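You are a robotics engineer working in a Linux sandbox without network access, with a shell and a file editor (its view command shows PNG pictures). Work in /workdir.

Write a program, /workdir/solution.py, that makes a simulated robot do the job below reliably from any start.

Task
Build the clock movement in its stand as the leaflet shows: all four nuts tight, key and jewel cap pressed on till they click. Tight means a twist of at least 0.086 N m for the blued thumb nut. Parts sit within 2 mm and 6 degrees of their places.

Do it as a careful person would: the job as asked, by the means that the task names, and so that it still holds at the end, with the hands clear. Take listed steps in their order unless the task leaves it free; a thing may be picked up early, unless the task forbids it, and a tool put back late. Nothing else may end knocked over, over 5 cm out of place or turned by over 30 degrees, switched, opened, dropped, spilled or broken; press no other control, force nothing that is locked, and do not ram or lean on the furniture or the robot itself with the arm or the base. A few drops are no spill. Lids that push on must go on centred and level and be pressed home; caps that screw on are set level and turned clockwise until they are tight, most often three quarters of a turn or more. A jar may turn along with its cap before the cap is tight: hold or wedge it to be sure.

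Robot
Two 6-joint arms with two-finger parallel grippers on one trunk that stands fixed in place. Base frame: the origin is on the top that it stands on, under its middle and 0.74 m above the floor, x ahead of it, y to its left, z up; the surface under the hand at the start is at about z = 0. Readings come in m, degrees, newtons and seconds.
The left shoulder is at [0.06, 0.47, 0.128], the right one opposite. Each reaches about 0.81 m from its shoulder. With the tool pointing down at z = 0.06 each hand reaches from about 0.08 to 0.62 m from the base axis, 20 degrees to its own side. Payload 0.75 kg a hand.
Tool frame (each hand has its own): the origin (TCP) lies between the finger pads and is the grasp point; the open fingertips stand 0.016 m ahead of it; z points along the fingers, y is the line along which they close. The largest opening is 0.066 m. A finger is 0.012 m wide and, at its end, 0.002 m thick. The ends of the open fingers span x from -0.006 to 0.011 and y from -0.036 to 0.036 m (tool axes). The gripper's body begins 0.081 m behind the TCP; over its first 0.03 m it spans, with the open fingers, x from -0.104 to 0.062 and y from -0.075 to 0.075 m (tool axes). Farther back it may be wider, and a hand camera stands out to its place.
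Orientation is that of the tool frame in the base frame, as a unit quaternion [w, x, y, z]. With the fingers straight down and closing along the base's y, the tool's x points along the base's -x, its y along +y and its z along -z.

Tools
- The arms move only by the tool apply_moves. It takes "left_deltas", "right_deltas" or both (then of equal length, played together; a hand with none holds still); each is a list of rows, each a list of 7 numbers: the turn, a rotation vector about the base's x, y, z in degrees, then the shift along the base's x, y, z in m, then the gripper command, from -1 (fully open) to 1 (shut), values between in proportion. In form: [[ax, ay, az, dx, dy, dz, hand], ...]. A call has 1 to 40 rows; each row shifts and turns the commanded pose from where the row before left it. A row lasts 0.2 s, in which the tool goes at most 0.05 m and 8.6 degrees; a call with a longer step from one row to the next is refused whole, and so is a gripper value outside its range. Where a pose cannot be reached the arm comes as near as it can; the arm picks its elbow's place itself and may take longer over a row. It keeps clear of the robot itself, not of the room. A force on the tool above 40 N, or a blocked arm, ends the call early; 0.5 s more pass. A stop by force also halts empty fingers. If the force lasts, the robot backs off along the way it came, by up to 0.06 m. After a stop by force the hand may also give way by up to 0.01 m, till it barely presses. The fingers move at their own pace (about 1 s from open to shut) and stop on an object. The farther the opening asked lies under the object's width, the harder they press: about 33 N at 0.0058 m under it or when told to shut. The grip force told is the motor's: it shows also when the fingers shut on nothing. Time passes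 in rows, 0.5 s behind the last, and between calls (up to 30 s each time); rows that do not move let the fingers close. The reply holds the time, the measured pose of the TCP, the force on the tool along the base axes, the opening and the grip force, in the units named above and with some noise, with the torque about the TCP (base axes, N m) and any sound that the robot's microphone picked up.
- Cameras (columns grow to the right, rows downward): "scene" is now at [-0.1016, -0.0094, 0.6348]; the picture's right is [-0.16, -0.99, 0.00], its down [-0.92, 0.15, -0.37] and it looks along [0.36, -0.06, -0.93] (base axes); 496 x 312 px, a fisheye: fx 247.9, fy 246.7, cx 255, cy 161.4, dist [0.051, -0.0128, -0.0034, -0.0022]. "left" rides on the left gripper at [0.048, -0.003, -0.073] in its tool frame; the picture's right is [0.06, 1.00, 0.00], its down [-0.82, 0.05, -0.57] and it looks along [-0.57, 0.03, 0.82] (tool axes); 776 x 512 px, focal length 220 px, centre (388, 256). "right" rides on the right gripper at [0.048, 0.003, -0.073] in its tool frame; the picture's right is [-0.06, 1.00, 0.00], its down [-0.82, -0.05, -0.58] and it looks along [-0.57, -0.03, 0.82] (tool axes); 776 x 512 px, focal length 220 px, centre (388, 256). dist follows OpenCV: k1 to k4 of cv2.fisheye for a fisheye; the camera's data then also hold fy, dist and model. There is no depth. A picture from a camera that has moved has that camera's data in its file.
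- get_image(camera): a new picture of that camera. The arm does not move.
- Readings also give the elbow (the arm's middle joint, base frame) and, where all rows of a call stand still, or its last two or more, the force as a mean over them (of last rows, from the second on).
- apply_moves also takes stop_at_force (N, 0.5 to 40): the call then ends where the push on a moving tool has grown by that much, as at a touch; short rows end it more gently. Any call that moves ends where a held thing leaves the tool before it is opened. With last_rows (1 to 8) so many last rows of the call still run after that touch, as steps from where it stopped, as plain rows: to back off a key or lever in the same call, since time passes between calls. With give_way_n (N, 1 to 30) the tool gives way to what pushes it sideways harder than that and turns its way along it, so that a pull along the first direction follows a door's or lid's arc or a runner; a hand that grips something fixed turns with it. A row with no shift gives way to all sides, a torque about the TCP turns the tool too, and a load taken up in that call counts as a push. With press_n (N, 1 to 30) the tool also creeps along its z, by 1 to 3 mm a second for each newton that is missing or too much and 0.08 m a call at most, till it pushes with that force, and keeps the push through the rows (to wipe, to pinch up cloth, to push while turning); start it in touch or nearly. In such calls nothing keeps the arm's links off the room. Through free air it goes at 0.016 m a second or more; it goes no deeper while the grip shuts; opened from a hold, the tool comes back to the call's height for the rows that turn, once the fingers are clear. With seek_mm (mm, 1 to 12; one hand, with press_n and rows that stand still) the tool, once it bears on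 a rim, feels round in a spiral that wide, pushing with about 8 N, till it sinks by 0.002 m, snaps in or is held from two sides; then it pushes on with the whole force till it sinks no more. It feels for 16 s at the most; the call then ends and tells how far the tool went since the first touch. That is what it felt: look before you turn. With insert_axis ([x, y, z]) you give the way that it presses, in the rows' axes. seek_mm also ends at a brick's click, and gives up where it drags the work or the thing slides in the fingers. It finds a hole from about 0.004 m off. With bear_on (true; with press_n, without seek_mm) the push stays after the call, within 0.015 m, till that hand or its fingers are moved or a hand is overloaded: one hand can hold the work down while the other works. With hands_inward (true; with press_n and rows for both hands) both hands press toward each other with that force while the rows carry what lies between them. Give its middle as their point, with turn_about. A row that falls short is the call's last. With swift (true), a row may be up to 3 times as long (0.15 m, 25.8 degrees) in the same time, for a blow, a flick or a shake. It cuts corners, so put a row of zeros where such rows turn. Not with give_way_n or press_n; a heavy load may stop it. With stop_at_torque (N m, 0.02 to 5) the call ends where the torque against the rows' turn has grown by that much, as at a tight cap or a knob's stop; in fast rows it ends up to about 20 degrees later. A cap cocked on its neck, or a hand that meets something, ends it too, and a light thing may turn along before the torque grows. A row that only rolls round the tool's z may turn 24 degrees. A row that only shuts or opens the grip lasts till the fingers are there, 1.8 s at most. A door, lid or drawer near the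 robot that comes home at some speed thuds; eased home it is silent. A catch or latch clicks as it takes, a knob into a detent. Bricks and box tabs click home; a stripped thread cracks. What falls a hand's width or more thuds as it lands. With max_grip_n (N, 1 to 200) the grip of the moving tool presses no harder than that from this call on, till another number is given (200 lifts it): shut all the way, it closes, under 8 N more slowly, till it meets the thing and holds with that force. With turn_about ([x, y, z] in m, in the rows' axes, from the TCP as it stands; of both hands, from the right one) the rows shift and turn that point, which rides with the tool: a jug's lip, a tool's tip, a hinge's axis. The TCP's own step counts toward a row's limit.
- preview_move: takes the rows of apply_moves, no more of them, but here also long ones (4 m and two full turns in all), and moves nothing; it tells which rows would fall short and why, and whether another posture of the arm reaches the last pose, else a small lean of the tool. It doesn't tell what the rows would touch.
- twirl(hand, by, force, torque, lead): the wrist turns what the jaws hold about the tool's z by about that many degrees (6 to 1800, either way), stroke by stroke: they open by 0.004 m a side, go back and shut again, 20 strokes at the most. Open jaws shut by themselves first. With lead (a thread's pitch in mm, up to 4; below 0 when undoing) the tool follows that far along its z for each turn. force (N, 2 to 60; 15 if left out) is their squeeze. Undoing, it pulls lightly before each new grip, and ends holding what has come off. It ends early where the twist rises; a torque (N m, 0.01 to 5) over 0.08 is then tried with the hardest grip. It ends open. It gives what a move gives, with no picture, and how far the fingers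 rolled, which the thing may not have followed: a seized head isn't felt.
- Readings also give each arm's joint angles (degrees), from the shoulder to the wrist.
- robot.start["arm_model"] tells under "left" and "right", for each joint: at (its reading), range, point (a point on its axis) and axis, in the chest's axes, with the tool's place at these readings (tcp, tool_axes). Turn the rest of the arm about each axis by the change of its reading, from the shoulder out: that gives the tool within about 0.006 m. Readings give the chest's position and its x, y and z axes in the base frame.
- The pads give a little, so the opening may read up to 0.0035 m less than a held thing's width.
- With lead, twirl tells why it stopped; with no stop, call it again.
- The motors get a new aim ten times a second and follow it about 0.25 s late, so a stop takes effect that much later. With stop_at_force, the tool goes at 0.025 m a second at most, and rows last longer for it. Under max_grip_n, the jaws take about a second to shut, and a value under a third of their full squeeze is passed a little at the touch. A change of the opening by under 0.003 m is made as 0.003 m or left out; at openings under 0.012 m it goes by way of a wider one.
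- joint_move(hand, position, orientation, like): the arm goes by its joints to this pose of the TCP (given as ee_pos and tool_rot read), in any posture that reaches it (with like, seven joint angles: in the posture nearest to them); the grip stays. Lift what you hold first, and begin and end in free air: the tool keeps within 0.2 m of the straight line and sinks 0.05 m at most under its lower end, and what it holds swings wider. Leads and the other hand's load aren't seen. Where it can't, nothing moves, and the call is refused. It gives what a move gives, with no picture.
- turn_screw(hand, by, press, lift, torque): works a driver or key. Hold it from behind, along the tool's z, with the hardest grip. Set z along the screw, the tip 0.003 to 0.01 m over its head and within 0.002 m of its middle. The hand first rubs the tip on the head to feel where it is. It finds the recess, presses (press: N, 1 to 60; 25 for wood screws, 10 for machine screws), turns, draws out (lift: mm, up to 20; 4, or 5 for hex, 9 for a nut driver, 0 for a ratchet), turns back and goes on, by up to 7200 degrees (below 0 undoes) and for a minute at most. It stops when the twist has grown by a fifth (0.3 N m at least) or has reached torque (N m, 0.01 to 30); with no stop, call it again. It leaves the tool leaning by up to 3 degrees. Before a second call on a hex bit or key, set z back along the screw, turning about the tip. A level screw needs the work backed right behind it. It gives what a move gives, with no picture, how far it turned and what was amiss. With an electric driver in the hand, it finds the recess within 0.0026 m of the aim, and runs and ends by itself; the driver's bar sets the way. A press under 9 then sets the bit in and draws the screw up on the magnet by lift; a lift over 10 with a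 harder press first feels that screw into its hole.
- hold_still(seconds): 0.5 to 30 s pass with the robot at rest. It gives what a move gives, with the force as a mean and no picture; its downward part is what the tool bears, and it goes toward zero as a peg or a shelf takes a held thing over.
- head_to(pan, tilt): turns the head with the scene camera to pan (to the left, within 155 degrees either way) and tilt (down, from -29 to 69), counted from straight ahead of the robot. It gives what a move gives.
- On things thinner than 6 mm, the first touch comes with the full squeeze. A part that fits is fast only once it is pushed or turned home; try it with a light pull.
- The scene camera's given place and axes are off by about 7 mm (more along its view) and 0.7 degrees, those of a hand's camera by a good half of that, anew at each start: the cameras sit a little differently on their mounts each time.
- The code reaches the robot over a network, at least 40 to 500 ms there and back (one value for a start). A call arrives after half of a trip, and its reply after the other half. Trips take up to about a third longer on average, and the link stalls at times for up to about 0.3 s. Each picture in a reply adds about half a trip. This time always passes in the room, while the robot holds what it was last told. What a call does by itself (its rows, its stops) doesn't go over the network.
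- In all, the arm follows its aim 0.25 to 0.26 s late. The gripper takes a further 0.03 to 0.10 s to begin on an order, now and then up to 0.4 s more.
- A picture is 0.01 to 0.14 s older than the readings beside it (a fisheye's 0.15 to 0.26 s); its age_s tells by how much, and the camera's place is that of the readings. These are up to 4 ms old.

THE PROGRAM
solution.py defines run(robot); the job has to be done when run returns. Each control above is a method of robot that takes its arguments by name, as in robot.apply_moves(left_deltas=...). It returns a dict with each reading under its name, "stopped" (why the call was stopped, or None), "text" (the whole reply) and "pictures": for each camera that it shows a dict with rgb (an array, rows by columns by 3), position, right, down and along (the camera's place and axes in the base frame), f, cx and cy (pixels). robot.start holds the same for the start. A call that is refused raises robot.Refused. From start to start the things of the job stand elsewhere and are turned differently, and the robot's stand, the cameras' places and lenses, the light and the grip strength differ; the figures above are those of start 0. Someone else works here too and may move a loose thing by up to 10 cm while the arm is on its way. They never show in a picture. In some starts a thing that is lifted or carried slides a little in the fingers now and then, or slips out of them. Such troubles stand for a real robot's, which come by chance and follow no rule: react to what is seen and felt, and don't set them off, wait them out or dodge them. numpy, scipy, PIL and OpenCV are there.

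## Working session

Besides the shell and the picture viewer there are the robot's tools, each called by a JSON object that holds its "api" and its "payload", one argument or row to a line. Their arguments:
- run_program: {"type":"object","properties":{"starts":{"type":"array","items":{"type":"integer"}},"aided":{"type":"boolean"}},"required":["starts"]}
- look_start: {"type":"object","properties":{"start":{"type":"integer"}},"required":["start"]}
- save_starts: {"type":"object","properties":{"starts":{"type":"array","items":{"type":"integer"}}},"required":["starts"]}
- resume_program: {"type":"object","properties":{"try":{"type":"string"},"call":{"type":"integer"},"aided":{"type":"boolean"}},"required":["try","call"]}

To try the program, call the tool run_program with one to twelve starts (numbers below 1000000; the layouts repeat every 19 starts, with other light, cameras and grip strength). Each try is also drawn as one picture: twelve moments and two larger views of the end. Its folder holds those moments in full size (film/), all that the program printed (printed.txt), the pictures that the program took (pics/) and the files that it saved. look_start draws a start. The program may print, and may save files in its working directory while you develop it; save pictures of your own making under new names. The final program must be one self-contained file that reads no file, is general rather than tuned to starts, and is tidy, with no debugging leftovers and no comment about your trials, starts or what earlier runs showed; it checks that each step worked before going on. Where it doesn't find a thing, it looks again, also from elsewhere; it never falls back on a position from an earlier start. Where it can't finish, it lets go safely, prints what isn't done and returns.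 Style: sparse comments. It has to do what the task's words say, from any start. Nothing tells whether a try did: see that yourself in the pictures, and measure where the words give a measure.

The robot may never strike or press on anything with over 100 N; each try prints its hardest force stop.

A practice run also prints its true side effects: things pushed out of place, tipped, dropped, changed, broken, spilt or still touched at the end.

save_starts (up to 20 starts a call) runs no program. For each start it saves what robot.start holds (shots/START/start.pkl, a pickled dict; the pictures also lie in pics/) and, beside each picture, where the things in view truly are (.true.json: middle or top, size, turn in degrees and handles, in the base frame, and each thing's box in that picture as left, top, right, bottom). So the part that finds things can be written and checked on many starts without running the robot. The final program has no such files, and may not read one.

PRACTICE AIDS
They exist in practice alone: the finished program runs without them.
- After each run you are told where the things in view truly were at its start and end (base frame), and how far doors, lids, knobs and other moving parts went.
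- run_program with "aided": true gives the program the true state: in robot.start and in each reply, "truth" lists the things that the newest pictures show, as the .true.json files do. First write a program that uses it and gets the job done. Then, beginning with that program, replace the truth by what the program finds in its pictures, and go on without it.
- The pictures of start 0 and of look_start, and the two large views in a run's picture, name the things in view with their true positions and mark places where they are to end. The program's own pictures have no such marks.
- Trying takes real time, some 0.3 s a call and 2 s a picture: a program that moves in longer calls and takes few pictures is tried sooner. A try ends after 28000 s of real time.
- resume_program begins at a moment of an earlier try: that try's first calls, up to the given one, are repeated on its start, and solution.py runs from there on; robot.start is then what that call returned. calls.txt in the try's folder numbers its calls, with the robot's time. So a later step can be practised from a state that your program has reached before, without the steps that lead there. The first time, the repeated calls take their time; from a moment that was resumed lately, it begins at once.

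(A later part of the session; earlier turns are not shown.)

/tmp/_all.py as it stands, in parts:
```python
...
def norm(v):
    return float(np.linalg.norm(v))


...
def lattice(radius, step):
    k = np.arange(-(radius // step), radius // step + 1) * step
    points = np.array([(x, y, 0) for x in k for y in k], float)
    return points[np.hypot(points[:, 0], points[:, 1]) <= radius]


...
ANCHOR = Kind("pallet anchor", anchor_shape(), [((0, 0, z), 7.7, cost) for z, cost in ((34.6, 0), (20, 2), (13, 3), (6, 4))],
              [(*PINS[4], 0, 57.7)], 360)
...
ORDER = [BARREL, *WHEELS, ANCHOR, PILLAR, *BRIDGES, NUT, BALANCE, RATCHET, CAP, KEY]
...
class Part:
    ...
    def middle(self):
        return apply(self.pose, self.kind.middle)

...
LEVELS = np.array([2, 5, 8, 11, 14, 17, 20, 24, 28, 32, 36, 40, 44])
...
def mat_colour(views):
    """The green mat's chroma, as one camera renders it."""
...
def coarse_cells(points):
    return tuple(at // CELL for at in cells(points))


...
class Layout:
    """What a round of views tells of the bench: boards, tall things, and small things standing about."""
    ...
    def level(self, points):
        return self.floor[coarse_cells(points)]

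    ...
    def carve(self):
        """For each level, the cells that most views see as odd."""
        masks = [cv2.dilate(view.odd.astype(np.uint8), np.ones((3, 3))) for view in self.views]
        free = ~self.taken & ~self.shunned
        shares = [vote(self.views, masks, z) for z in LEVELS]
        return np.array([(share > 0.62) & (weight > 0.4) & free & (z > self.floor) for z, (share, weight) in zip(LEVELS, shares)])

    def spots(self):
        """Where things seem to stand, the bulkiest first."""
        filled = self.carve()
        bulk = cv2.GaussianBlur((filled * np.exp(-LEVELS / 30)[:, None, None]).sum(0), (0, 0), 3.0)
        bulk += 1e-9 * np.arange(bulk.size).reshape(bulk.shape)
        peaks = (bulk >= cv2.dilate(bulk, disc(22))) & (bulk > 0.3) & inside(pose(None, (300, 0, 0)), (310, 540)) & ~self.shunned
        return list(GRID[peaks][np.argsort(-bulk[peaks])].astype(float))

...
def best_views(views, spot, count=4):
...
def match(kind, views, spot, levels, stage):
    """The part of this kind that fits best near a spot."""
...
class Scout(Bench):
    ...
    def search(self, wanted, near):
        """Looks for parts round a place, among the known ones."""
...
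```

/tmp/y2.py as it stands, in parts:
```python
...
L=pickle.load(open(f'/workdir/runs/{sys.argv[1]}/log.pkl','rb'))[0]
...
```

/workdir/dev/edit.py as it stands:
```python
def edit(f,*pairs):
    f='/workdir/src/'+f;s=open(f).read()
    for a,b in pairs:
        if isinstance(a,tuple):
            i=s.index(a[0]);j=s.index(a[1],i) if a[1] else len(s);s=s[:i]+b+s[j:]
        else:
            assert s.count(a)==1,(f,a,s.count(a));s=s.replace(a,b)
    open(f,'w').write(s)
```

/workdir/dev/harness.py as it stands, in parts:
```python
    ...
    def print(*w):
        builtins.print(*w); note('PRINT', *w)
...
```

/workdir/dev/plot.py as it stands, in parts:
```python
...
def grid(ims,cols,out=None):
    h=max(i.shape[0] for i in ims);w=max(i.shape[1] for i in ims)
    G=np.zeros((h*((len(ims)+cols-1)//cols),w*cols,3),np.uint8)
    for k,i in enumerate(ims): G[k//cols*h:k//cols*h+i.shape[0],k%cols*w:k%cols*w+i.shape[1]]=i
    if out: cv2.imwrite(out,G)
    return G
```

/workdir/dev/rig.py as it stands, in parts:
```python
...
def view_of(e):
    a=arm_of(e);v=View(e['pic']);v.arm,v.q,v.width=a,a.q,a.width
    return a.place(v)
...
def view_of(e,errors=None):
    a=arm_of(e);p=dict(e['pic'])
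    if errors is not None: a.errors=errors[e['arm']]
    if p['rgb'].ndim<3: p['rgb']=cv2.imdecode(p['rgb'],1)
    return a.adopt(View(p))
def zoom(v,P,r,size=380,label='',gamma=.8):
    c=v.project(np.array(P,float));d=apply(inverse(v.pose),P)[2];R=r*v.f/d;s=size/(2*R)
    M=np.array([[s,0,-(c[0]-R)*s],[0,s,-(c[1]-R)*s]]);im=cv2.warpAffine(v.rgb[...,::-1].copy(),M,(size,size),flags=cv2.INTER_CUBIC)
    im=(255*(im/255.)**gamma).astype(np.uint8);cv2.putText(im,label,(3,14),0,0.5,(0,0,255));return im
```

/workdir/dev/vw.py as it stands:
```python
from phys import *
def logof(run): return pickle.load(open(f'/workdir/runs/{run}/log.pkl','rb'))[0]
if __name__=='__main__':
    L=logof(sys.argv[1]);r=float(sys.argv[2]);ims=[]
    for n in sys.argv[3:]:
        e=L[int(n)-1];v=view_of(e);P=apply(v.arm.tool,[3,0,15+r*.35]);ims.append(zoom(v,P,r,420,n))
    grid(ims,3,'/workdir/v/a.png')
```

{"api": "run_program", "payload": {
  "starts": [0,1,5,8,13,16],
  "aided": true
}}

```text
start 0: the program ran to its end; ended at 5452 s after 2902 calls; force stops 0; side effects: mv key is still touched; picture: runs/036_start0/film.png
truly, at the start (base frame, m): spring barrel middle [0.487, 0.16, 0.01], turned 86.0 degrees; large clock wheel middle [0.081, 0.137, 0.019], turned 92.0 degrees; medium clock wheel middle [0.212, 0.08, 0.019], turned -45.0 degrees; small clock wheel middle [0.243, 0.143, 0.027], turned -128.0 degrees; escape wheel middle [0.115, 0.019, 0.019], turned -104.0 degrees; pallet anchor middle [0.247, 0.266, 0.027], turned -11.0 degrees; brass pillar middle [0.362, -0.071, 0.019], turned 58.0 degrees; brass pillar middle [0.385, -0.147, 0.019], turned -130.0 degrees; brass pillar middle [0.215, -0.227, 0.019], turned -177.0 degrees; straight bridge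 middle [0.454, 0.028, 0.02], turned -92.0 degrees; cross bridge middle [0.451, -0.069, 0.021], turned -92.0 degrees; ratchet wheel middle [0.361, 0.172, 0.012], turned 174.0 degrees; balance wheel middle [0.473, 0.326, 0.005], turned 71.0 degrees; blued thumb nut middle [0.286, -0.208, 0.014], turned 103.0 degrees; blued thumb nut middle [0.287, -0.268, 0.014], turned 71.0 degrees; blued thumb nut middle [0.323, -0.23, 0.014], turned 120.0 degrees
truly, at the end (base frame, m): spring barrel middle [0.29, 0.05, 0.034], turned 87.0 degrees; large clock wheel middle [0.289, 0.022, 0.043], turned 110.0 degrees; medium clock wheel middle [0.29, -0.003, 0.043], turned -37.0 degrees; small clock wheel middle [0.29, -0.024, 0.043], turned -127.0 degrees; escape wheel middle [0.29, -0.044, 0.043], turned -102.0 degrees; pallet anchor middle [0.236, 0.265, 0.014], turned -90.0 degrees; brass pillar middle [0.323, 0.05, 0.043], turned 98.0 degrees; brass pillar middle [0.257, 0.05, 0.043], turned -92.0 degrees; brass pillar middle [0.256, -0.013, 0.043], turned 174.0 degrees; brass pillar middle [0.323, -0.014, 0.043], turned -178.0 degrees; straight bridge middle [0.29, 0.05, 0.064], turned -90.0 degrees; cross bridge middle [0.29, -0.021, 0.064], turned -90.0 degrees; ratchet wheel middle [0.112, 0.357, 0.004], turned -55.0 degrees; balance wheel middle [0.29, -0.062, 0.071], turned -5.0 degrees; blued thumb nut middle [0.323, -0.014, 0.072], turned -178.0 degrees; blued thumb nut middle [0.323, 0.05, 0.072], turned 97.0 degrees
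SKIPPED the pallet anchor was not found 282
SKIPPED the ratchet wheel could not be fitted 494
t)
    ~~~~~~~~~~~~^^^^^^^^^^^^
  File "solution.py", line 2527, in install2
    try: install(s, kind, seat)
         ~~~~~~~^^^^^^^^^^^^^^^
  File "solution.py", line 2194, in install
    if placed and self.secure(kind, seat):
                  ~~~~~~~~~~~^^^^^^^^^^^^
  File "solution.py", line 2378, in secure
    self.adjust(kind, seat, height, askew)
    ~~~~~~~~~~~^^^^^^^^^^^^^^^^^^^^^^^^^^^
  File "solution.py", line 2407, in adjust
    for angle in [5, -5] * stuck + [*angles[1:], -askew]:
                 ~~~~~~~~^~~~~~~
TypeError: can't multiply sequence by non-int of type 'numpy.bool'

real 3951 s 541 pics

start 1: the program ran to its end; ended at 1665 s after 920 calls; force stops 0; side effects: mv anchor is still touched; picture: runs/036_start1/film.png
truly, at the start (base frame, m): spring barrel middle [0.143, 0.023, 0.01], turned 80.0 degrees; large clock wheel middle [0.182, 0.303, 0.019], turned -154.0 degrees; medium clock wheel middle [0.467, 0.187, 0.019], turned 81.0 degrees; small clock wheel middle [0.124, 0.166, 0.019], turned -41.0 degrees; escape wheel middle [0.375, -0.016, 0.019], turned 2.0 degrees; pallet anchor middle [0.258, 0.151, 0.027], turned -67.0 degrees; brass pillar middle [0.335, -0.251, 0.027], turned 65.0 degrees; brass pillar middle [0.232, -0.23, 0.019], turned -151.0 degrees; brass pillar middle [0.467, -0.221, 0.019], turned -11.0 degrees; straight bridge middle [0.464, 0.035, 0.02], turned -88.0 degrees; cross bridge middle [0.468, -0.062, 0.021], turned -88.0 degrees; ratchet wheel middle [0.459, 0.252, 0.004], turned -62.0 degrees; balance wheel middle [0.448, 0.369, 0.005], turned 115.0 degrees; blued thumb nut middle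 [0.366, 0.03, 0.006], turned -45.0 degrees; blued thumb nut middle [0.353, -0.17, 0.014], turned -145.0 degrees; blued thumb nut middle [0.074, -0.257, 0.006], turned -56.0 degrees
truly, at the end (base frame, m): spring barrel middle [0.29, 0.05, 0.034], turned -178.0 degrees; large clock wheel middle [0.29, 0.022, 0.043], turned -177.0 degrees; medium clock wheel middle [0.29, -0.003, 0.043], turned 51.0 degrees; small clock wheel middle [0.29, -0.025, 0.043], turned -34.0 degrees; escape wheel middle [0.29, -0.044, 0.043], turned 24.0 degrees; pallet anchor middle [0.286, -0.065, 0.059], turned 38.0 degrees; straight bridge middle [0.464, 0.035, 0.02], turned -88.0 degrees; cross bridge middle [0.468, -0.062, 0.021], turned -88.0 degrees; ratchet wheel middle [0.459, 0.252, 0.004], turned -62.0 degrees; balance wheel middle [0.448, 0.369, 0.005], turned 115.0 degrees; blued thumb nut middle [0.366, 0.03, 0.006], turned -45.0 degrees; blued thumb nut middle [0.074, -0.257, 0.006], turned -56.0 degrees; winding key middle [0.479, 0.125, 0.005], turned -139.0 degrees; jewel cap middle [0.174, -0.104, 0.004], turned -103.0 degrees; pillar plate middle [0.29, 0.0, 0.053], turned -90.0 degrees; bridge rest middle [0.466, -0.025, 0.009], turned -88.0 degrees
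t)
    ~~~~~~~~~~~~^^^^^^^^^^^^
  File "solution.py", line 2527, in install2
    try: install(s, kind, seat)
         ~~~~~~~^^^^^^^^^^^^^^^
  File "solution.py", line 2194, in install
    if placed and self.secure(kind, seat):
                  ~~~~~~~~~~~^^^^^^^^^^^^
  File "solution.py", line 2378, in secure
    self.adjust(kind, seat, height, askew)
    ~~~~~~~~~~~^^^^^^^^^^^^^^^^^^^^^^^^^^^
  File "solution.py", line 2407, in adjust
    for angle in [5, -5] * stuck + [*angles[1:], -askew]:
                 ~~~~~~~~^~~~~~~
TypeError: can't multiply sequence by non-int of type 'numpy.bool'

real 1037 s 180 pics

start 5: the program ran to its end; ended at 4699 s after 2583 calls; force stops 0; side effects: mv key is still touched; picture: runs/036_start5/film.png
truly, at the start (base frame, m): spring barrel middle [0.234, 0.115, 0.017], turned -15.0 degrees; large clock wheel middle [0.557, 0.204, 0.019], turned -58.0 degrees; medium clock wheel middle [0.377, 0.177, 0.027], turned 176.0 degrees; small clock wheel middle [0.158, -0.113, 0.019], turned -33.0 degrees; escape wheel middle [0.187, 0.226, 0.019], turned 158.0 degrees; pallet anchor middle [0.471, 0.264, 0.019], turned 131.0 degrees; brass pillar middle [0.486, -0.31, 0.019], turned -14.0 degrees; brass pillar middle [0.388, -0.277, 0.019], turned -150.0 degrees; brass pillar middle [0.453, -0.198, 0.027], turned 61.0 degrees; straight bridge middle [0.438, 0.011, 0.02], turned -91.0 degrees; cross bridge middle [0.436, -0.086, 0.021], turned -91.0 degrees; ratchet wheel middle [0.327, 0.291, 0.004], turned 65.0 degrees; balance wheel middle [0.272, 0.314, 0.005], turned -70.0 degrees; blued thumb nut middle [0.241, -0.28, 0.014], turned -155.0 degrees; blued thumb nut middle [0.413, -0.238, 0.006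], turned 38.0 degrees; blued thumb nut middle [0.373, -0.179, 0.006], turned -10.0 degrees
truly, at the end (base frame, m): spring barrel middle [0.29, 0.0, 0.034], turned 152.0 degrees; large clock wheel middle [0.29, -0.028, 0.043], turned -112.0 degrees; medium clock wheel middle [0.29, -0.053, 0.043], turned -66.0 degrees; pallet anchor middle [0.29, -0.108, 0.043], turned -89.0 degrees; brass pillar middle [0.323, -0.064, 0.043], turned 38.0 degrees; brass pillar middle [0.323, 0.0, 0.043], turned 97.0 degrees; brass pillar middle [0.257, 0.0, 0.043], turned -120.0 degrees; brass pillar middle [0.257, -0.064, 0.043], turned 81.0 degrees; straight bridge middle [0.29, 0.0, 0.064], turned -90.0 degrees; cross bridge middle [0.29, -0.071, 0.064], turned -90.0 degrees; ratchet wheel middle [0.29, 0.0, 0.071], turned 81.0 degrees; balance wheel middle [0.29, -0.113, 0.071], turned 156.0 degrees; blued thumb nut middle [0.257, 0.0, 0.072], turned 156.0 degrees; blued thumb nut middle [0.257, -0.064, 0.072], turned 31.0 degrees; blued thumb nut middle [0.323, 0.0, 0.072], turned -39.0 degrees; blued thumb nut middle [0.323, -0.064, 0.072], turned -171.0 degrees
t)
    ~~~~~~~~~~~~^^^^^^^^^^^^
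  File "solution.py", line 2527, in install2
    try: install(s, kind, seat)
         ~~~~~~~^^^^^^^^^^^^^^^
  File "solution.py", line 2194, in install
    if placed and self.secure(kind, seat):
                  ~~~~~~~~~~~^^^^^^^^^^^^
  File "solution.py", line 2378, in secure
    self.adjust(kind, seat, height, askew)
    ~~~~~~~~~~~^^^^^^^^^^^^^^^^^^^^^^^^^^^
  File "solution.py", line 2407, in adjust
    for angle in [5, -5] * stuck + [*angles[1:], -askew]:
                 ~~~~~~~~^~~~~~~
TypeError: can't multiply sequence by non-int of type 'numpy.bool'

real 3222 s 338 pics

start 8: the program ran to its end; ended at 4546 s after 2924 calls; force stops 0; side effects: none; picture: runs/036_start8/film.png
truly, at the start (base frame, m): spring barrel middle [0.497, 0.202, 0.01], turned -102.0 degrees; large clock wheel middle [0.15, -0.029, 0.019], turned 172.0 degrees; medium clock wheel middle [0.268, 0.061, 0.027], turned -139.0 degrees; small clock wheel middle [0.177, 0.059, 0.019], turned 24.0 degrees; escape wheel middle [0.45, 0.015, 0.019], turned -115.0 degrees; pallet anchor middle [0.156, 0.107, 0.019], turned 103.0 degrees; brass pillar middle [0.507, -0.324, 0.019], turned -15.0 degrees; brass pillar middle [0.404, -0.453, 0.019], turned -155.0 degrees; straight bridge middle [0.452, -0.075, 0.02], turned -96.0 degrees; cross bridge middle [0.441, -0.171, 0.021], turned -96.0 degrees; ratchet wheel middle [0.178, 0.261, 0.004], turned 138.0 degrees; balance wheel middle [0.155, -0.123, 0.005], turned 38.0 degrees; blued thumb nut middle [0.389, -0.298, 0.006], turned -31.0 degrees; blued thumb nut middle [0.264, -0.3, 0.014], turned 140.0 degrees; blued thumb nut middle [0.432, -0.349, 0.006], turned -128.0 degrees; winding key middle [0.422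, 0.128, 0.013], turned 162.0 degrees
truly, at the end (base frame, m): spring barrel middle [0.289, -0.051, 0.034], turned -133.0 degrees; large clock wheel middle [0.29, -0.079, 0.043], turned -109.0 degrees; pallet anchor middle [0.289, -0.158, 0.043], turned -89.0 degrees; brass pillar middle [0.257, -0.05, 0.043], turned 23.0 degrees; brass pillar middle [0.323, -0.114, 0.043], turned 53.0 degrees; straight bridge middle [0.289, -0.051, 0.064], turned -90.0 degrees; cross bridge middle [0.289, -0.121, 0.064], turned -90.0 degrees; ratchet wheel middle [0.289, -0.05, 0.071], turned -161.0 degrees; balance wheel middle [0.289, -0.163, 0.071], turned 24.0 degrees; blued thumb nut middle [0.257, -0.05, 0.072], turned -47.0 degrees; blued thumb nut middle [0.323, -0.114, 0.072], turned 117.0 degrees; blued thumb nut middle [0.323, -0.05, 0.072], turned -130.0 degrees; winding key middle [0.29, -0.05, 0.091], turned 90.0 degrees; jewel cap middle [0.29, -0.163, 0.081], turned 137.0 degrees; empty steel case middle [0.264, 0.338, 0.02], turned -60.0 degrees; gold bezel middle [0.32, 0.338, 0.018], turned -60.0 degrees
The movement is built.
real 3155 s 488 pics

start 13: the program ran to its end; ended at 5300 s after 3292 calls; force stops 2, the hardest at 40 N; side effects: mv key is still touched; picture: runs/036_start13/film.png
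truly, at the start (base frame, m): spring barrel middle [0.111, -0.111, 0.01], turned 47.0 degrees; large clock wheel middle [0.406, 0.189, 0.019], turned -143.0 degrees; medium clock wheel middle [0.051, 0.078, 0.019], turned -169.0 degrees; small clock wheel middle [0.306, 0.112, 0.027], turned -35.0 degrees; escape wheel middle [0.468, 0.298, 0.019], turned 13.0 degrees; pallet anchor middle [0.211, 0.22, 0.027], turned -39.0 degrees; brass pillar middle [0.318, -0.347, 0.019], turned 113.0 degrees; brass pillar middle [0.103, -0.189, 0.019], turned -177.0 degrees; brass pillar middle [0.108, -0.337, 0.019], turned -100.0 degrees; straight bridge middle [0.366, -0.014, 0.02], turned -92.0 degrees; cross bridge middle [0.363, -0.11, 0.021], turned -92.0 degrees; ratchet wheel middle [0.277, 0.204, 0.012], turned 105.0 degrees; balance wheel middle [0.4, 0.123, 0.005], turned -52.0 degrees; blued thumb nut middle [0.389, -0.196, 0.006], turned 55.0 degrees; blued thumb nut middle [0.335, -0.236, 0.006], turned -153.0 degrees; blued thumb nut middle [0.046, -0.236, 0.006], turned 8.0 degrees
truly, at the end (base frame, m): spring barrel middle [0.24, 0.0, 0.034], turned 137.0 degrees; large clock wheel middle [0.24, -0.028, 0.043], turned 157.0 degrees; medium clock wheel middle [0.24, -0.053, 0.043], turned -55.0 degrees; small clock wheel middle [0.24, -0.074, 0.043], turned -73.0 degrees; escape wheel middle [0.24, -0.094, 0.043], turned -51.0 degrees; pallet anchor middle [0.24, -0.108, 0.043], turned -89.0 degrees; brass pillar middle [0.207, 0.0, 0.043], turned 137.0 degrees; brass pillar middle [0.273, 0.0, 0.043], turned 112.0 degrees; brass pillar middle [0.207, -0.064, 0.043], turned -173.0 degrees; brass pillar middle [0.273, -0.064, 0.043], turned -99.0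 degrees; straight bridge middle [0.24, 0.0, 0.064], turned -90.0 degrees; cross bridge middle [0.24, -0.071, 0.064], turned -90.0 degrees; ratchet wheel middle [0.24, 0.0, 0.071], turned 113.0 degrees; balance wheel middle [0.24, -0.113, 0.071], turned -110.0 degrees; blued thumb nut middle [0.273, 0.0, 0.072], turned 110.0 degrees; blued thumb nut middle [0.207, -0.064, 0.072], turned -175.0 degrees
t)
    ~~~~~~~~~~~~^^^^^^^^^^^^
  File "solution.py", line 2527, in install2
    try: install(s, kind, seat)
         ~~~~~~~^^^^^^^^^^^^^^^
  File "solution.py", line 2194, in install
    if placed and self.secure(kind, seat):
                  ~~~~~~~~~~~^^^^^^^^^^^^
  File "solution.py", line 2378, in secure
    self.adjust(kind, seat, height, askew)
    ~~~~~~~~~~~^^^^^^^^^^^^^^^^^^^^^^^^^^^
  File "solution.py", line 2407, in adjust
    for angle in [5, -5] * stuck + [*angles[1:], -askew]:
                 ~~~~~~~~^~~~~~~
TypeError: can't multiply sequence by non-int of type 'numpy.bool'

real 4841 s 570 pics

start 16: the program ran to its end; ended at 1247 s after 697 calls; force stops 0; side effects: mv anchor is still touched; picture: runs/036_start16/film.png
truly, at the start (base frame, m): spring barrel middle [0.48, 0.173, 0.01], turned -80.0 degrees; large clock wheel middle [0.345, 0.052, 0.027], turned 155.0 degrees; medium clock wheel middle [0.153, 0.266, 0.019], turned -140.0 degrees; small clock wheel middle [0.104, 0.002, 0.019], turned 142.0 degrees; escape wheel middle [0.166, -0.17, 0.019], turned 19.0 degrees; pallet anchor middle [0.473, 0.085, 0.019], turned 53.0 degrees; brass pillar middle [0.208, -0.229, 0.019], turned 154.0 degrees; brass pillar middle [0.375, -0.241, 0.019], turned 157.0 degrees; brass pillar middle [0.337, -0.384,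 0.027], turned -47.0 degrees; brass pillar middle [0.48, -0.308, 0.019], turned -94.0 degrees; straight bridge middle [0.423, -0.059, 0.02], turned -98.0 degrees; cross bridge middle [0.409, -0.155, 0.021], turned -98.0 degrees; ratchet wheel middle [0.174, -0.082, 0.004], turned -52.0 degrees; balance wheel middle [0.483, 0.031, 0.005], turned 110.0 degrees; blued thumb nut middle [0.375, -0.28, 0.006], turned 58.0 degrees; blued thumb nut middle [0.37, -0.451, 0.006], turned -80.0 degrees
truly, at the end (base frame, m): spring barrel middle [0.29, -0.05, 0.034], turned 106.0 degrees; large clock wheel middle [0.29, -0.079, 0.043], turned 169.0 degrees; medium clock wheel middle [0.29, -0.103, 0.043], turned -127.0 degrees; small clock wheel middle [0.289, -0.125, 0.043], turned 78.0 degrees; escape wheel middle [0.29, -0.144, 0.043], turned 55.0 degrees; pallet anchor middle [0.291, -0.167, 0.061], turned 105.0 degrees; brass pillar middle [0.208, -0.229, 0.019], turned 154.0 degrees; brass pillar middle [0.375, -0.241, 0.019], turned 157.0 degrees; brass pillar middle [0.337, -0.384, 0.027], turned -47.0 degrees; brass pillar middle [0.48, -0.308, 0.019], turned -94.0 degrees; straight bridge middle [0.423, -0.059, 0.02], turned -98.0 degrees; cross bridge middle [0.409, -0.155, 0.021], turned -98.0 degrees; ratchet wheel middle [0.174, -0.082, 0.004], turned -52.0 degrees; balance wheel middle [0.483, 0.031, 0.005], turned 110.0 degrees; blued thumb nut middle [0.375, -0.28, 0.006], turned 58.0 degrees; blued thumb nut middle [0.37, -0.451, 0.006], turned -80.0 degrees
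t)
    ~~~~~~~~~~~~^^^^^^^^^^^^
  File "solution.py", line 2527, in install2
    try: install(s, kind, seat)
         ~~~~~~~^^^^^^^^^^^^^^^
  File "solution.py", line 2194, in install
    if placed and self.secure(kind, seat):
                  ~~~~~~~~~~~^^^^^^^^^^^^
  File "solution.py", line 2378, in secure
    self.adjust(kind, seat, height, askew)
    ~~~~~~~~~~~^^^^^^^^^^^^^^^^^^^^^^^^^^^
  File "solution.py", line 2407, in adjust
    for angle in [5, -5] * stuck + [*angles[1:], -askew]:
                 ~~~~~~~~^~~~~~~
TypeError: can't multiply sequence by non-int of type 'numpy.bool'

real 735 s 117 pics
```

```bash
cd /workdir; cd dev; python - <<'E'
from edit import edit
edit('k_job.py',("[5, -5] * stuck + [*angles[1:], -askew]:","(5, -5, -askew) if stuck else (*angles[1:], -askew):"))
E
cd ..; for s in 0 1 5; do echo "== $s"; python dev/story.py 036_start$s 'anchor|ratchet|key|cap|balance' 40 | cut -c1-230; done
```

```text
== 0
90p escape [112 18 20] t0 r 60/0 c1.2 D s.57 s.53 z-0.1/-0.7
96p anchor [247 265 28] t0 l 270/-22 c5.1 D s.85 s.85 z-0/-0.3 DROP99 !is not in fingers. id0<|> id0<|> id0<|> id12<[231 341 7] t88 .53 [449 -61 22] t0 .34|[231 341 7] t87 .64 [449 -61 23] t0 .53> id0<|> id0<[469 326 4] t82 .22|> 
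361p balance [467 328 7] t0 l 15/20 c2.1 D s.85 s.85 z-0.4/2.2
367p ratchet [356 174 14] t0 l 330/0 c1.7 D s.59 s.54 z-0.5/0.7 DROP66 !is not in fingers. id0<[98 350 6] t0 .44|[98 350 5] t178 .51>
378p ratchet [98 350 5] t178 l 60/140 c29.1 >[146 181 29] 70 s.73 s.63 z-6.1/16.8 !fingers did not get down bes id0<[98 351 5] t178 .49|[98 351 4] t179 .52>
388p ratchet [98 351 4] t179 l 225/150 c32.4 >[146 181 30] 80 s.69 s.6 z-3.5/18.4 !fingers did not get down bes id0<[98 351 5] t177 .48|[98 351 4] t179 .5>
398p ratchet [98 351 4] t179 l 285/140 c32.3 >[146 181 29] 70 s.68 s.61 z-3.8/8.1 !fingers did not get down bes id0<[98 351 7] t0 .43|[98 351 4] t179 .52> DRAG id0<[98 352 7] t0 .43|[98 352 5] t177 .52>
416p ratchet [98 352 5] t177 l 30/140 c35.1 >[146 181 29] 70 s.73 s.65 z-4.3/16.8 !fingers did not get down bes id0<[98 352 7] t0 .45|[98 352 5] t178 .52>
426p ratchet [98 352 5] t178 l 30/150 c35.4 >[146 181 30] 80 s.67 s.59 z-3.4/11.1 !fingers did not get down bes id0<[98 352 5] t178 .49|[98 352 4] t178 .51>
436p ratchet [98 352 4] t178 l 330/160 c37.2 >[146 181 30] 90 s.59 s.55 z-2.8/9.3 !is not in fingers. id0<[102 354 7] t0 .43|[103 354 5] t177 .5>
446p ratchet [103 354 5] t177 l 30/140 c38.1 >[146 181 29] 70 s.72 s.63 z-3.8/9.2 !fingers did not get down bes id0<[102 354 5] t179 .5|[103 354 5] t177 .5> DRAG id0<[102 353 5] t177 .5|[102 353 4] t178 .51>
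464p ratchet [102 353 4] t178 l 330/150 c38.4 >[146 181 30] 80 s.68 s.63 z-4.3/10.3 !fingers did not get down bes id0<[102 354 7] t0 .44|[102 353 5] t178 .5>
474p ratchet [102 353 5] t178 l 45/160 c40.2 >[146 181 30] 90 s.61 s.58 z-2.5/8.8 !is not in fingers. id0<[106 355 8] t0 .43|[107 355 5] t177 .51>
484p ratchet [107 355 5] t177 l 180/-140 c38.1 >[148 177 22] 90 !was not reached. id0<[107 355 5] t178 .5|[106 355 5] t178 .51>
492p ratchet [106 355 5] t178 l 15/140 c41.1 >[146 181 29] 70 s.7 s.62 z-4.1/20.8 !fingers did not get down bes ##SKIPPED the ratchet wheel could not be fitte DRAG id1<|>
500p cap [117 -293 6] t0 r 75/0 c0.5 D s.8 s.69 z0.7/-1.4 DROP70 !is not in fingers. id0<[185 -237 9] t89 .65|[186 -237 6] t91 .58>
511p cap [186 -237 6] t91 r 180/-45 c3.0 >[167 -120 0] 5 s.76 s.73 z0.6/-1.3
515p cap [167 -120 7] t5 r 105/10 c0.0 D s.86 s.86 z0.6/-1.8
521p key [231 342 7] t90 l 90/-100 c15.8 >[136 -16 5] 90 s.74 s.72 z-0.1/5.4 id1<|>
531p key [145 -2 6] t90 l 90/-62 c7.2 D s.64 s.63 z0.7/-1.8 z0.5/-2.4
== 1
99p escape [376 -18 19] t0 r 60/10 c1.7 D s.73 s.68 z0.1/-0.2
105p anchor [260 145 27] t0 l 75/20 c3.7 D s.74 s.72 z-0.3/0.1 DROP57 !is not in fingers. id0<[223 280 12] t101 .22|[229 297 11] t114 .54>
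116p anchor [229 297 11] t114 l 210/-62 c13.9 D s.37 !is not where it was. id0<[224 281 11] t103 .29|[229 297 11] t114 .54>
125p anchor [229 297 11] t114 l 210/-62 c16.9 D s.54 s.57 z-2.1/8.2 !is not in fingers. id0<|[234 285 12] t90 .41>
139p anchor [234 285 12] t90 l 210/-55 c12.7 D s.66 s.68 z1/-0.3 !does not go down its pin. id0<[258 -163 5] t89 .53|[258 -163 4] t89 .54>
161p anchor [258 -163 4] t89 r 210/-55 c14.1 D s.65 s.6 z-3.3/8.8 !fingers did not get down bes id0<[259 -163 5] t89 .54|[258 -163 4] t89 .55>
171p anchor [258 -163 4] t89 r 210/-62 c15.2 D s.57 s.56 z-0.5/2.0 z1.6/-2.8
== 5
149p escape [187 223 20] t1 l 270/20 c3.9 D s.72 s.64 z1.3/0.9
155p anchor [466 265 18] t1 l 270/32 c6.1 D s.77 s.75 z-0.3/0.0 DROP34 !is not in fingers. id0<[152 232 19] t180 .59|[152 232 19] t180 .57>
166p anchor [152 232 19] t180 l 225/130 c26.8 >[116 128 27] 60 s.7 s.7 z0.6/-0.9 id0<[133 114 11] t74 .49|[132 113 10] t73 .48>
178p anchor [132 113 10] t73 r 0/-22 c3.9 D s.74 s.74 z0.5/2.1
265p balance [271 311 5] t0 l 60/32 c4.0 D s.86 s.86 z-0.3/8.9
271p ratchet [326 288 4] t0 l 330/10 c2.2 D s.54 s.49 z2.4/-2.1 id2<|>
313p cap [452 -202 3] t0 r 45/10 c0.0 D s.8 s.76 z1.2/-3.5
319p key [475 190 3] t91 l 90/-80 c10.5 >[134 -18 5] 90 s.68 s.65 z1.7/-3.4 DROP155 !is not in fingers. id1<|>
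328p key [138 5 6] t90 l 90/-62 c7.6 D s.62 s.58 z1/-0.2 z0.2/-0.1
```

```bash
cd /workdir; for s in 8 13 16; do echo "== $s"; python dev/story.py 036_start$s '.' 80 | grep -v " D s[^!]*$" | cut -c1-260; done; grep -n "anchor" runs/036_start0/notes.txt | cut -c1-200 | head; cat /tmp/y2.py; python /tmp/y2.py 036_start0 anchor 100 125; cat dev/mv.py
```

```text
== 8
65p large [150 -29 20] t0 r 75/10 c0.3 D s.88 s.45 z1.7/-0.5 !is not in fingers. id0<[102 49 17] t132 .52|[102 49 17] t132 .52>
75p large [102 49 17] t132 l 15/100 c10.6 >[77 169 3] 48 s.49 s.47 z-0/0.2 DROP156 !is not in fingers. id0<[251 235 20] t47 .39|[253 235 16] t133 .43>
86p large [253 235 16] t133 l 180/-90 c11.6 >[104 169 3] 48 s.66 s.47 z1.3/-2.4 id0<[83 171 17] t133 .52|[83 171 16] t132 .54>
98p large [83 171 16] t132 l 180/-90 c11.5 >[104 169 3] 48 s.55 s.4 !is not where it was. id0<[83 171 17] t133 .52|[83 171 16] t132 .54>
108p large [83 171 16] t132 l 15/90 c12.2 >[77 169 3] 48 s.55 s.57 z0.9/1.8 id0<[94 171 17] t48 .52|[94 170 16] t48 .52>
138p escape [451 14 20] t1 r 45/20 c3.9 D s.67 s.64 z1.4/2.4 !is not in fingers. id0<[455 1 8] t75 .43|[455 2 11] t80 .45>
148p escape [455 2 11] t80 r 195/-80 c10.3 >[155 -21 4] 79 s.5 s.52 z0.9/0.3 id0<[170 -10 9] t73 .42|[170 -10 11] t78 .52>
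171p anchor [156 110 20] t0 r 270/20 c4.3 D s.8 s.79 z2.7/-2.4 DROP70 !is not in fingers. id0<|> id0<[156 -137 20] t176 .21|> id0<|> id12<[422 128 15] t98 .5 [111 -250 7] t89 .21|[422 127 14] t98 .56> id0<|> id0<[114 -250 6] t89 .36|> id12<[422 127 15] t98 .51
332p pillar [114 -250 7] t90 r 180/-80 c10.2 >[187 -1 5] 90 s.53 s.55 z0/-0.1 id0<[170 -10 4] t89 .52|[170 -10 4] t90 .49>
344p pillar [170 -10 4] t90 l 180/-45 c6.0 D s.54 s.4 !is not where it was. id0<[170 -9 5] t90 .52|[170 -10 6] t91 .51>
369p straight [452 -76 22] t0 r 270/10 c0.4 D s.69 s.68 z0.8/0.1 DROP74 !is not in fingers. id1<|> DRAG id1<|>
384p straight [196 -370 4] t0 r 90/20 c1.4 D s.52 s.49 z-1.5/11.4 SLIP !is not in fingers. id1<|>
451p key [422 127 14] t98 l 90/-55 c12.3 D s.61 s.59 z-0.4/0.4 DROP14 !is not in fingers. id0<[112 367 16] t178 .48|[112 367 14] t171 .63> DRAG id1<|>
468p key [111 347 6] t90 l 90/-100 c11.6 >[139 13 5] 90 s.74 s.73 z1/-4.3 id1<|>
== 13
57p barrel [110 -111 11] t1 r 75/0 c0.8 D s.61 s.59 z0.3/-0.2 DROP55 !is not in fingers. id1<|>
72p large [404 191 20] t0 l 315/10 c0.3 D s.01 !is not where it was. id0<[470 136 15] t49 .51|[470 136 15] t48 .48>
109p anchor [212 217 29] t0 l 300/20 c5.9 D s.83 s.81 z-0.1/1.1 DROP43 !is not in fingers. id0<[152 214 16] t69 .26|> id0<[398 125 5] t82 .36|> id0<[154 212 10] t67 .3|> id13<[540 452 33] t94 .73 [170 213 15] t75 .32|> id0<[362 -102 23] t0 .42|[362 -102 23] t0
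257p anchor [171 211 15] t89 l 150/-35 c12.5 D s.46 s.46 z0.4/-0.6 SLIP !is not in fingers. id0<|> id0<|> STOP id0<|> id13<[362 -102 23] t0 .41 [171 206 10] t81 .4|[362 -102 23] t0 .56 [171 207 13] t86 .48>
321p anchor [171 207 13] t86 r 345/-35 c7.6 D s.61 s.57 z-45.9/0.0 !fingers did not get down bes id0<|> id0<[399 125 4] t84 .2|> id0<|> id14<|> id0<|> id0<[154 210 10] t69 .27|> id13<[362 -102 23] t0 .49 [172 208 14] t87 .37|[362 -102 23] t0 .59 [171 208 15] t
430p anchor [171 208 15] t88 l 150/-55 c12.7 D s.45 s.43 z0.6/-2.3 !has turned in fingers.
435p anchor [99 161 24] t5 l 285/32 c6.0 D s.44 s.45 z0.7/-1.6 !has turned in fingers.
476p cross [362 -102 23] t0 r 90/10 c0.1 D s.63 s.61 z0.1/-0.3 SLIP !is not in fingers. id1<|>
533p balance [398 125 5] t0 l 330/20 c1.5 D s.88 s.88 z-1/8.4 DROP43 !is not in fingers. id1<|>
== 16
57p barrel [478 179 12] t0 l 300/10 c1.4 D s.8 s.74 z1.1/-1.5 DROP66 !is not in fingers. id0<[264 110 24] t17 .6|[265 110 24] t16 .6>
98p anchor [476 94 21] t1 l 120/-35 c8.9 D s.82 s.72 z0.2/-3.4 DROP21 !is not in fingers. id0<[228 136 15] t59 .51|[228 136 15] t59 .48>
111:[455s 96p 349m] pallet anchor at [247. 265.  28.] tilt 0 left 270 -22 cost 5.1 direct
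116:[469s 99p 364m] LAB drop pallet anchor [249. 236.  90.] 99
117:[470s 99p 366m] Trying again: the pallet anchor is not in the fingers.
123:[1165s 175p 525m] identify 33 0 [('pallet anchor', array([469., 326.,   4.]), 82, np.float64(0.22))] -> []
129:[1877s 282p 746m] identify 28 0 [('pallet anchor', array([453., 331.,  21.]), 179, np.float64(0.27))] -> []
130:[1888s 282p 746m] PRINT SKIPPED the pallet anchor was not found 282
import pickle,sys
L=pickle.load(open(f'/workdir/runs/{sys.argv[1]}/log.pkl','rb'))[0]
for n in range(int(sys.argv[3]),int(sys.argv[4])+1):
    for t in L[n-1]['truth'] or []:
        if sys.argv[2] in t['name']: print(n,[round(v*1000,1) for v in t['centre']],t['yaw'],t['tilt'])
100 [236.0, 265.0, 14.0] -90.0 98
101 [236.0, 265.0, 14.0] -90.0 98
102 [236.0, 265.0, 14.0] -90.0 98
104 [236.0, 265.0, 14.0] -90.0 98
105 [236.0, 265.0, 14.0] -90.0 98
106 [236.0, 265.0, 14.0] -90.0 98
107 [236.0, 265.0, 14.0] -90.0 98
108 [236.0, 265.0, 14.0] -90.0 98
109 [236.0, 265.0, 14.0] -90.0 98
112 [236.0, 265.0, 14.0] -90.0 98
113 [236.0, 265.0, 14.0] -90.0 98
118 [236.0, 265.0, 14.0] -90.0 98
119 [236.0, 265.0, 14.0] -90.0 98
122 [236.0, 265.0, 14.0] -90.0 98
123 [236.0, 265.0, 14.0] -90.0 98
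124 [236.0, 265.0, 14.0] -90.0 98
125 [236.0, 265.0, 14.0] -90.0 98
import pickle,sys,numpy as np
np.set_printoptions(precision=1,suppress=True,linewidth=220)
M=pickle.load(open(f'/workdir/runs/{sys.argv[1]}/moves.pkl','rb'))
for i in range(int(sys.argv[2])-1,int(sys.argv[3])):
    m=M[i];print(i+1,m['arm'][0],m['n'],'step',m['step'][3:],'at',m['tool'][:3,3],'q',m['q'].round().astype(int),'w',round(m['width'],1),'F',m['force'],str(m['stopped'] or '')[:60])
```

```bash
cd /workdir; cat > dev/at.py <<'E'
from vw import *
# at.py RUN x y z radius n... (repeat groups separated by /)
ims=[]
for g in ' '.join(sys.argv[1:]).split('/'):
    a=g.split();L=logof(a[0]);P=np.array(a[1:4],float)
    for n in a[5:]: ims.append(zoom(view_of(L[int(n)-1]),P,float(a[4]),330,n))
grid(ims,4,'/workdir/v/a.png')
E
python /tmp/y2.py 036_start13 anchor 113 430 | awk '{k=$2$3$4$5$6; if(k!=l)print; l=k}'; python /tmp/y2.py 036_start8 anchor 174 332 | awk '{k=$2$3$4$5$6; if(k!=l)print; l=k}'; python dev/at.py 036_start0 236 265 14 45 100 102 104 105 / 036_start13 165 212 14 45 113 115 258 259 / 036_start0 98 350 5 60 379 380 407 408
```

```text
113 [173.0, 210.0, 8.0] 23.0 88
260 [174.0, 207.0, 8.0] 22.0 88
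174 [157.0, 108.0, 65.0] 103.0 0
175 [132.0, -232.0, 5.0] 35.0 72
306 [131.0, -237.0, 50.0] 30.0 71
307 [312.0, -236.0, 137.0] -90.0 2
308 [293.0, -157.0, 127.0] -91.0 1
309 [289.0, -157.0, 108.0] -90.0 0
310 [290.0, -158.0, 43.0] -81.0 0
313 [290.0, -158.0, 43.0] -89.0 0
320 [290.0, -158.0, 43.0] -88.0 0
```

View /workdir/v/a.png

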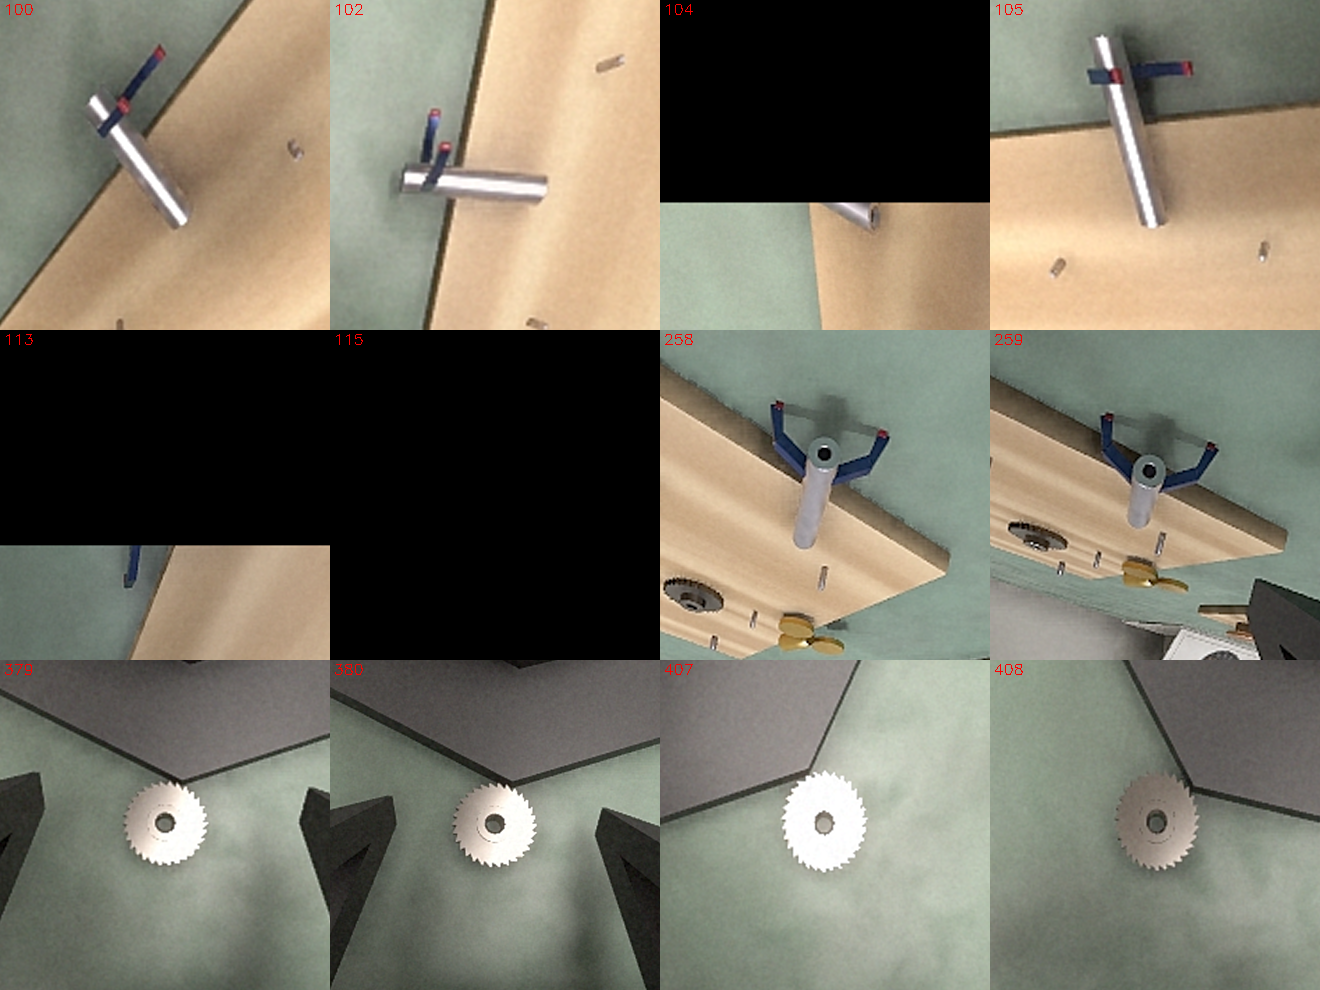

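```bash
cd /workdir; grep -n "def view_of" -A16 dev/*.py | cut -d- -f3- | head -24; cat > /tmp/r1.py <<'E'
import sys,re;sys.path.insert(0,'/workdir/dev')
from vw import *
KN={k.name:k for k in ORDER}
def first_layout(run,L):
    n0=[int(re.search(r' (\d+)p',l)[1]) for l in open(f'/workdir/runs/{run}/notes.txt') if 'identify' in l][0]
    vs=[view_of(e) for e in L[4:n0]];mats={}
    for a in ('left','right'): mats[a]=mat_colour([v for v in vs[:20] if v.arm.name==a])
    for v in vs: v.arm.mat=mats[v.arm.name]
    return Layout(vs[20:],L[n0-1]['plate']),mats
def bulk_of(lay):
    filled=lay.carve();return cv2.GaussianBlur((filled*np.exp(-LEVELS/30)[:,None,None]).sum(0),(0,0),3.0)
if __name__=='__main__':
  ims=[]
  for run,a,b,P in (('036_start0',100,105,(236,265,14)),('036_start13',113,118,(173,210,8)),('036_start8',175,180,(132,-232,5))):
    L=logof(run);lay0,mats=first_layout(run,L);P=np.array(P,float)
    vs=[view_of(e) for e in L[a-1:b]]
    for v in vs: v.arm.mat=mats[v.arm.name]
    lay=Layout(vs,L[a]['plate'],lay0);B=bulk_of(lay);c=coarse_cells(P)
    print(run,'bulk',B[c[0]-10:c[0]+10,c[1]-10:c[1]+10].max().round(2),[s[:2] for s in lay.spots() if norm(s-P)<80],len(best_views(vs,P*[1,1,0])),lay.shunned[c])
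    for v in best_views(vs,P*[1,1,0])[:2]:
        ims.append(zoom(v,P,45,330,''));w=copy.copy(v);w.rgb=np.uint8(np.dstack([v.odd*255,v.trust*255.,v.materials*30]));ims.append(zoom(w,P,45,330,''))
    for st in (1,2):
        p=match(ANCHOR,best_views(vs,P*[1,1,0]),P*[1,1,0],{*lay.level(P+lattice(20,8))},st);print('  ',st,p.middle.round(),round(p.tilt),round(p.merit,2))
  grid(ims,4,'/workdir/v/a.png')
E
timeout 500 python -u /tmp/r1.py
```

```text
dev/rig.py:23:def view_of(e):
    a=arm_of(e);v=View(e['pic']);v.arm,v.q,v.width=a,a.q,a.width
    return a.place(v)
def aim(a,P,R,d,row=150):
    u=a.lens[:3,:3]@unit([0,(row-256)/220,1])
    return pose(R,np.array(P,float)-R@(a.lens[:3,3]+d*u))
LOG=[]
def record(b):
    """log every hand picture of a Bench"""
    def look(s):
        r=s.robot.get_image(camera=s.name);p=dict(r['pictures'][s.name]);b.truth=r.get('truth')
        v=s.adopt(View(p));p['rgb']=cv2.imencode('.png',p['rgb'][:400])[1]
        LOG.append(dict(tag=getattr(b,'tag',''),arm=s.name,pic=p,truth=r.get('truth'),plate=b.plate.copy(),state={a.name:dict(q=a.q,read=a.read,width=a.width,errors=a.errors.copy()) for a in b.arms}))
        v.index=len(LOG)-1
        return v
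    Arm.look=look
def save_log(extra=None): pickle.dump((LOG,extra),open('log.pkl','wb'))
dev/rig.py:40:def view_of(e,errors=None):
    a=arm_of(e);p=dict(e['pic'])
    if errors is not None: a.errors=errors[e['arm']]
    if p['rgb'].ndim<3: p['rgb']=cv2.imdecode(p['rgb'],1)
    return a.adopt(View(p))
def zoom(v,P,r,size=380,label='',gamma=.8):
    c=v.project(np.array(P,float));d=apply(inverse(v.pose),P)[2];R=r*v.f/d;s=size/(2*R)
036_start0 bulk 3.54 [array([226., 340.]), array([220., 264.])] 4 False
   1 [223. 273.   9.] 87 0.09
   2 [222. 273.  15.] 91 0.16
036_start13 bulk 3.26 [array([160., 208.]), array([202., 238.])] 2 False
   1 [153. 213.  12.] 68 0.18
   2 [171. 211.  15.] 88 0.53
036_start8 bulk 4.72 [array([ 122., -242.])] 4 False
   1 [ 133. -232.   11.] 72 0.47
   2 [ 133. -232.   11.] 72 0.45
```

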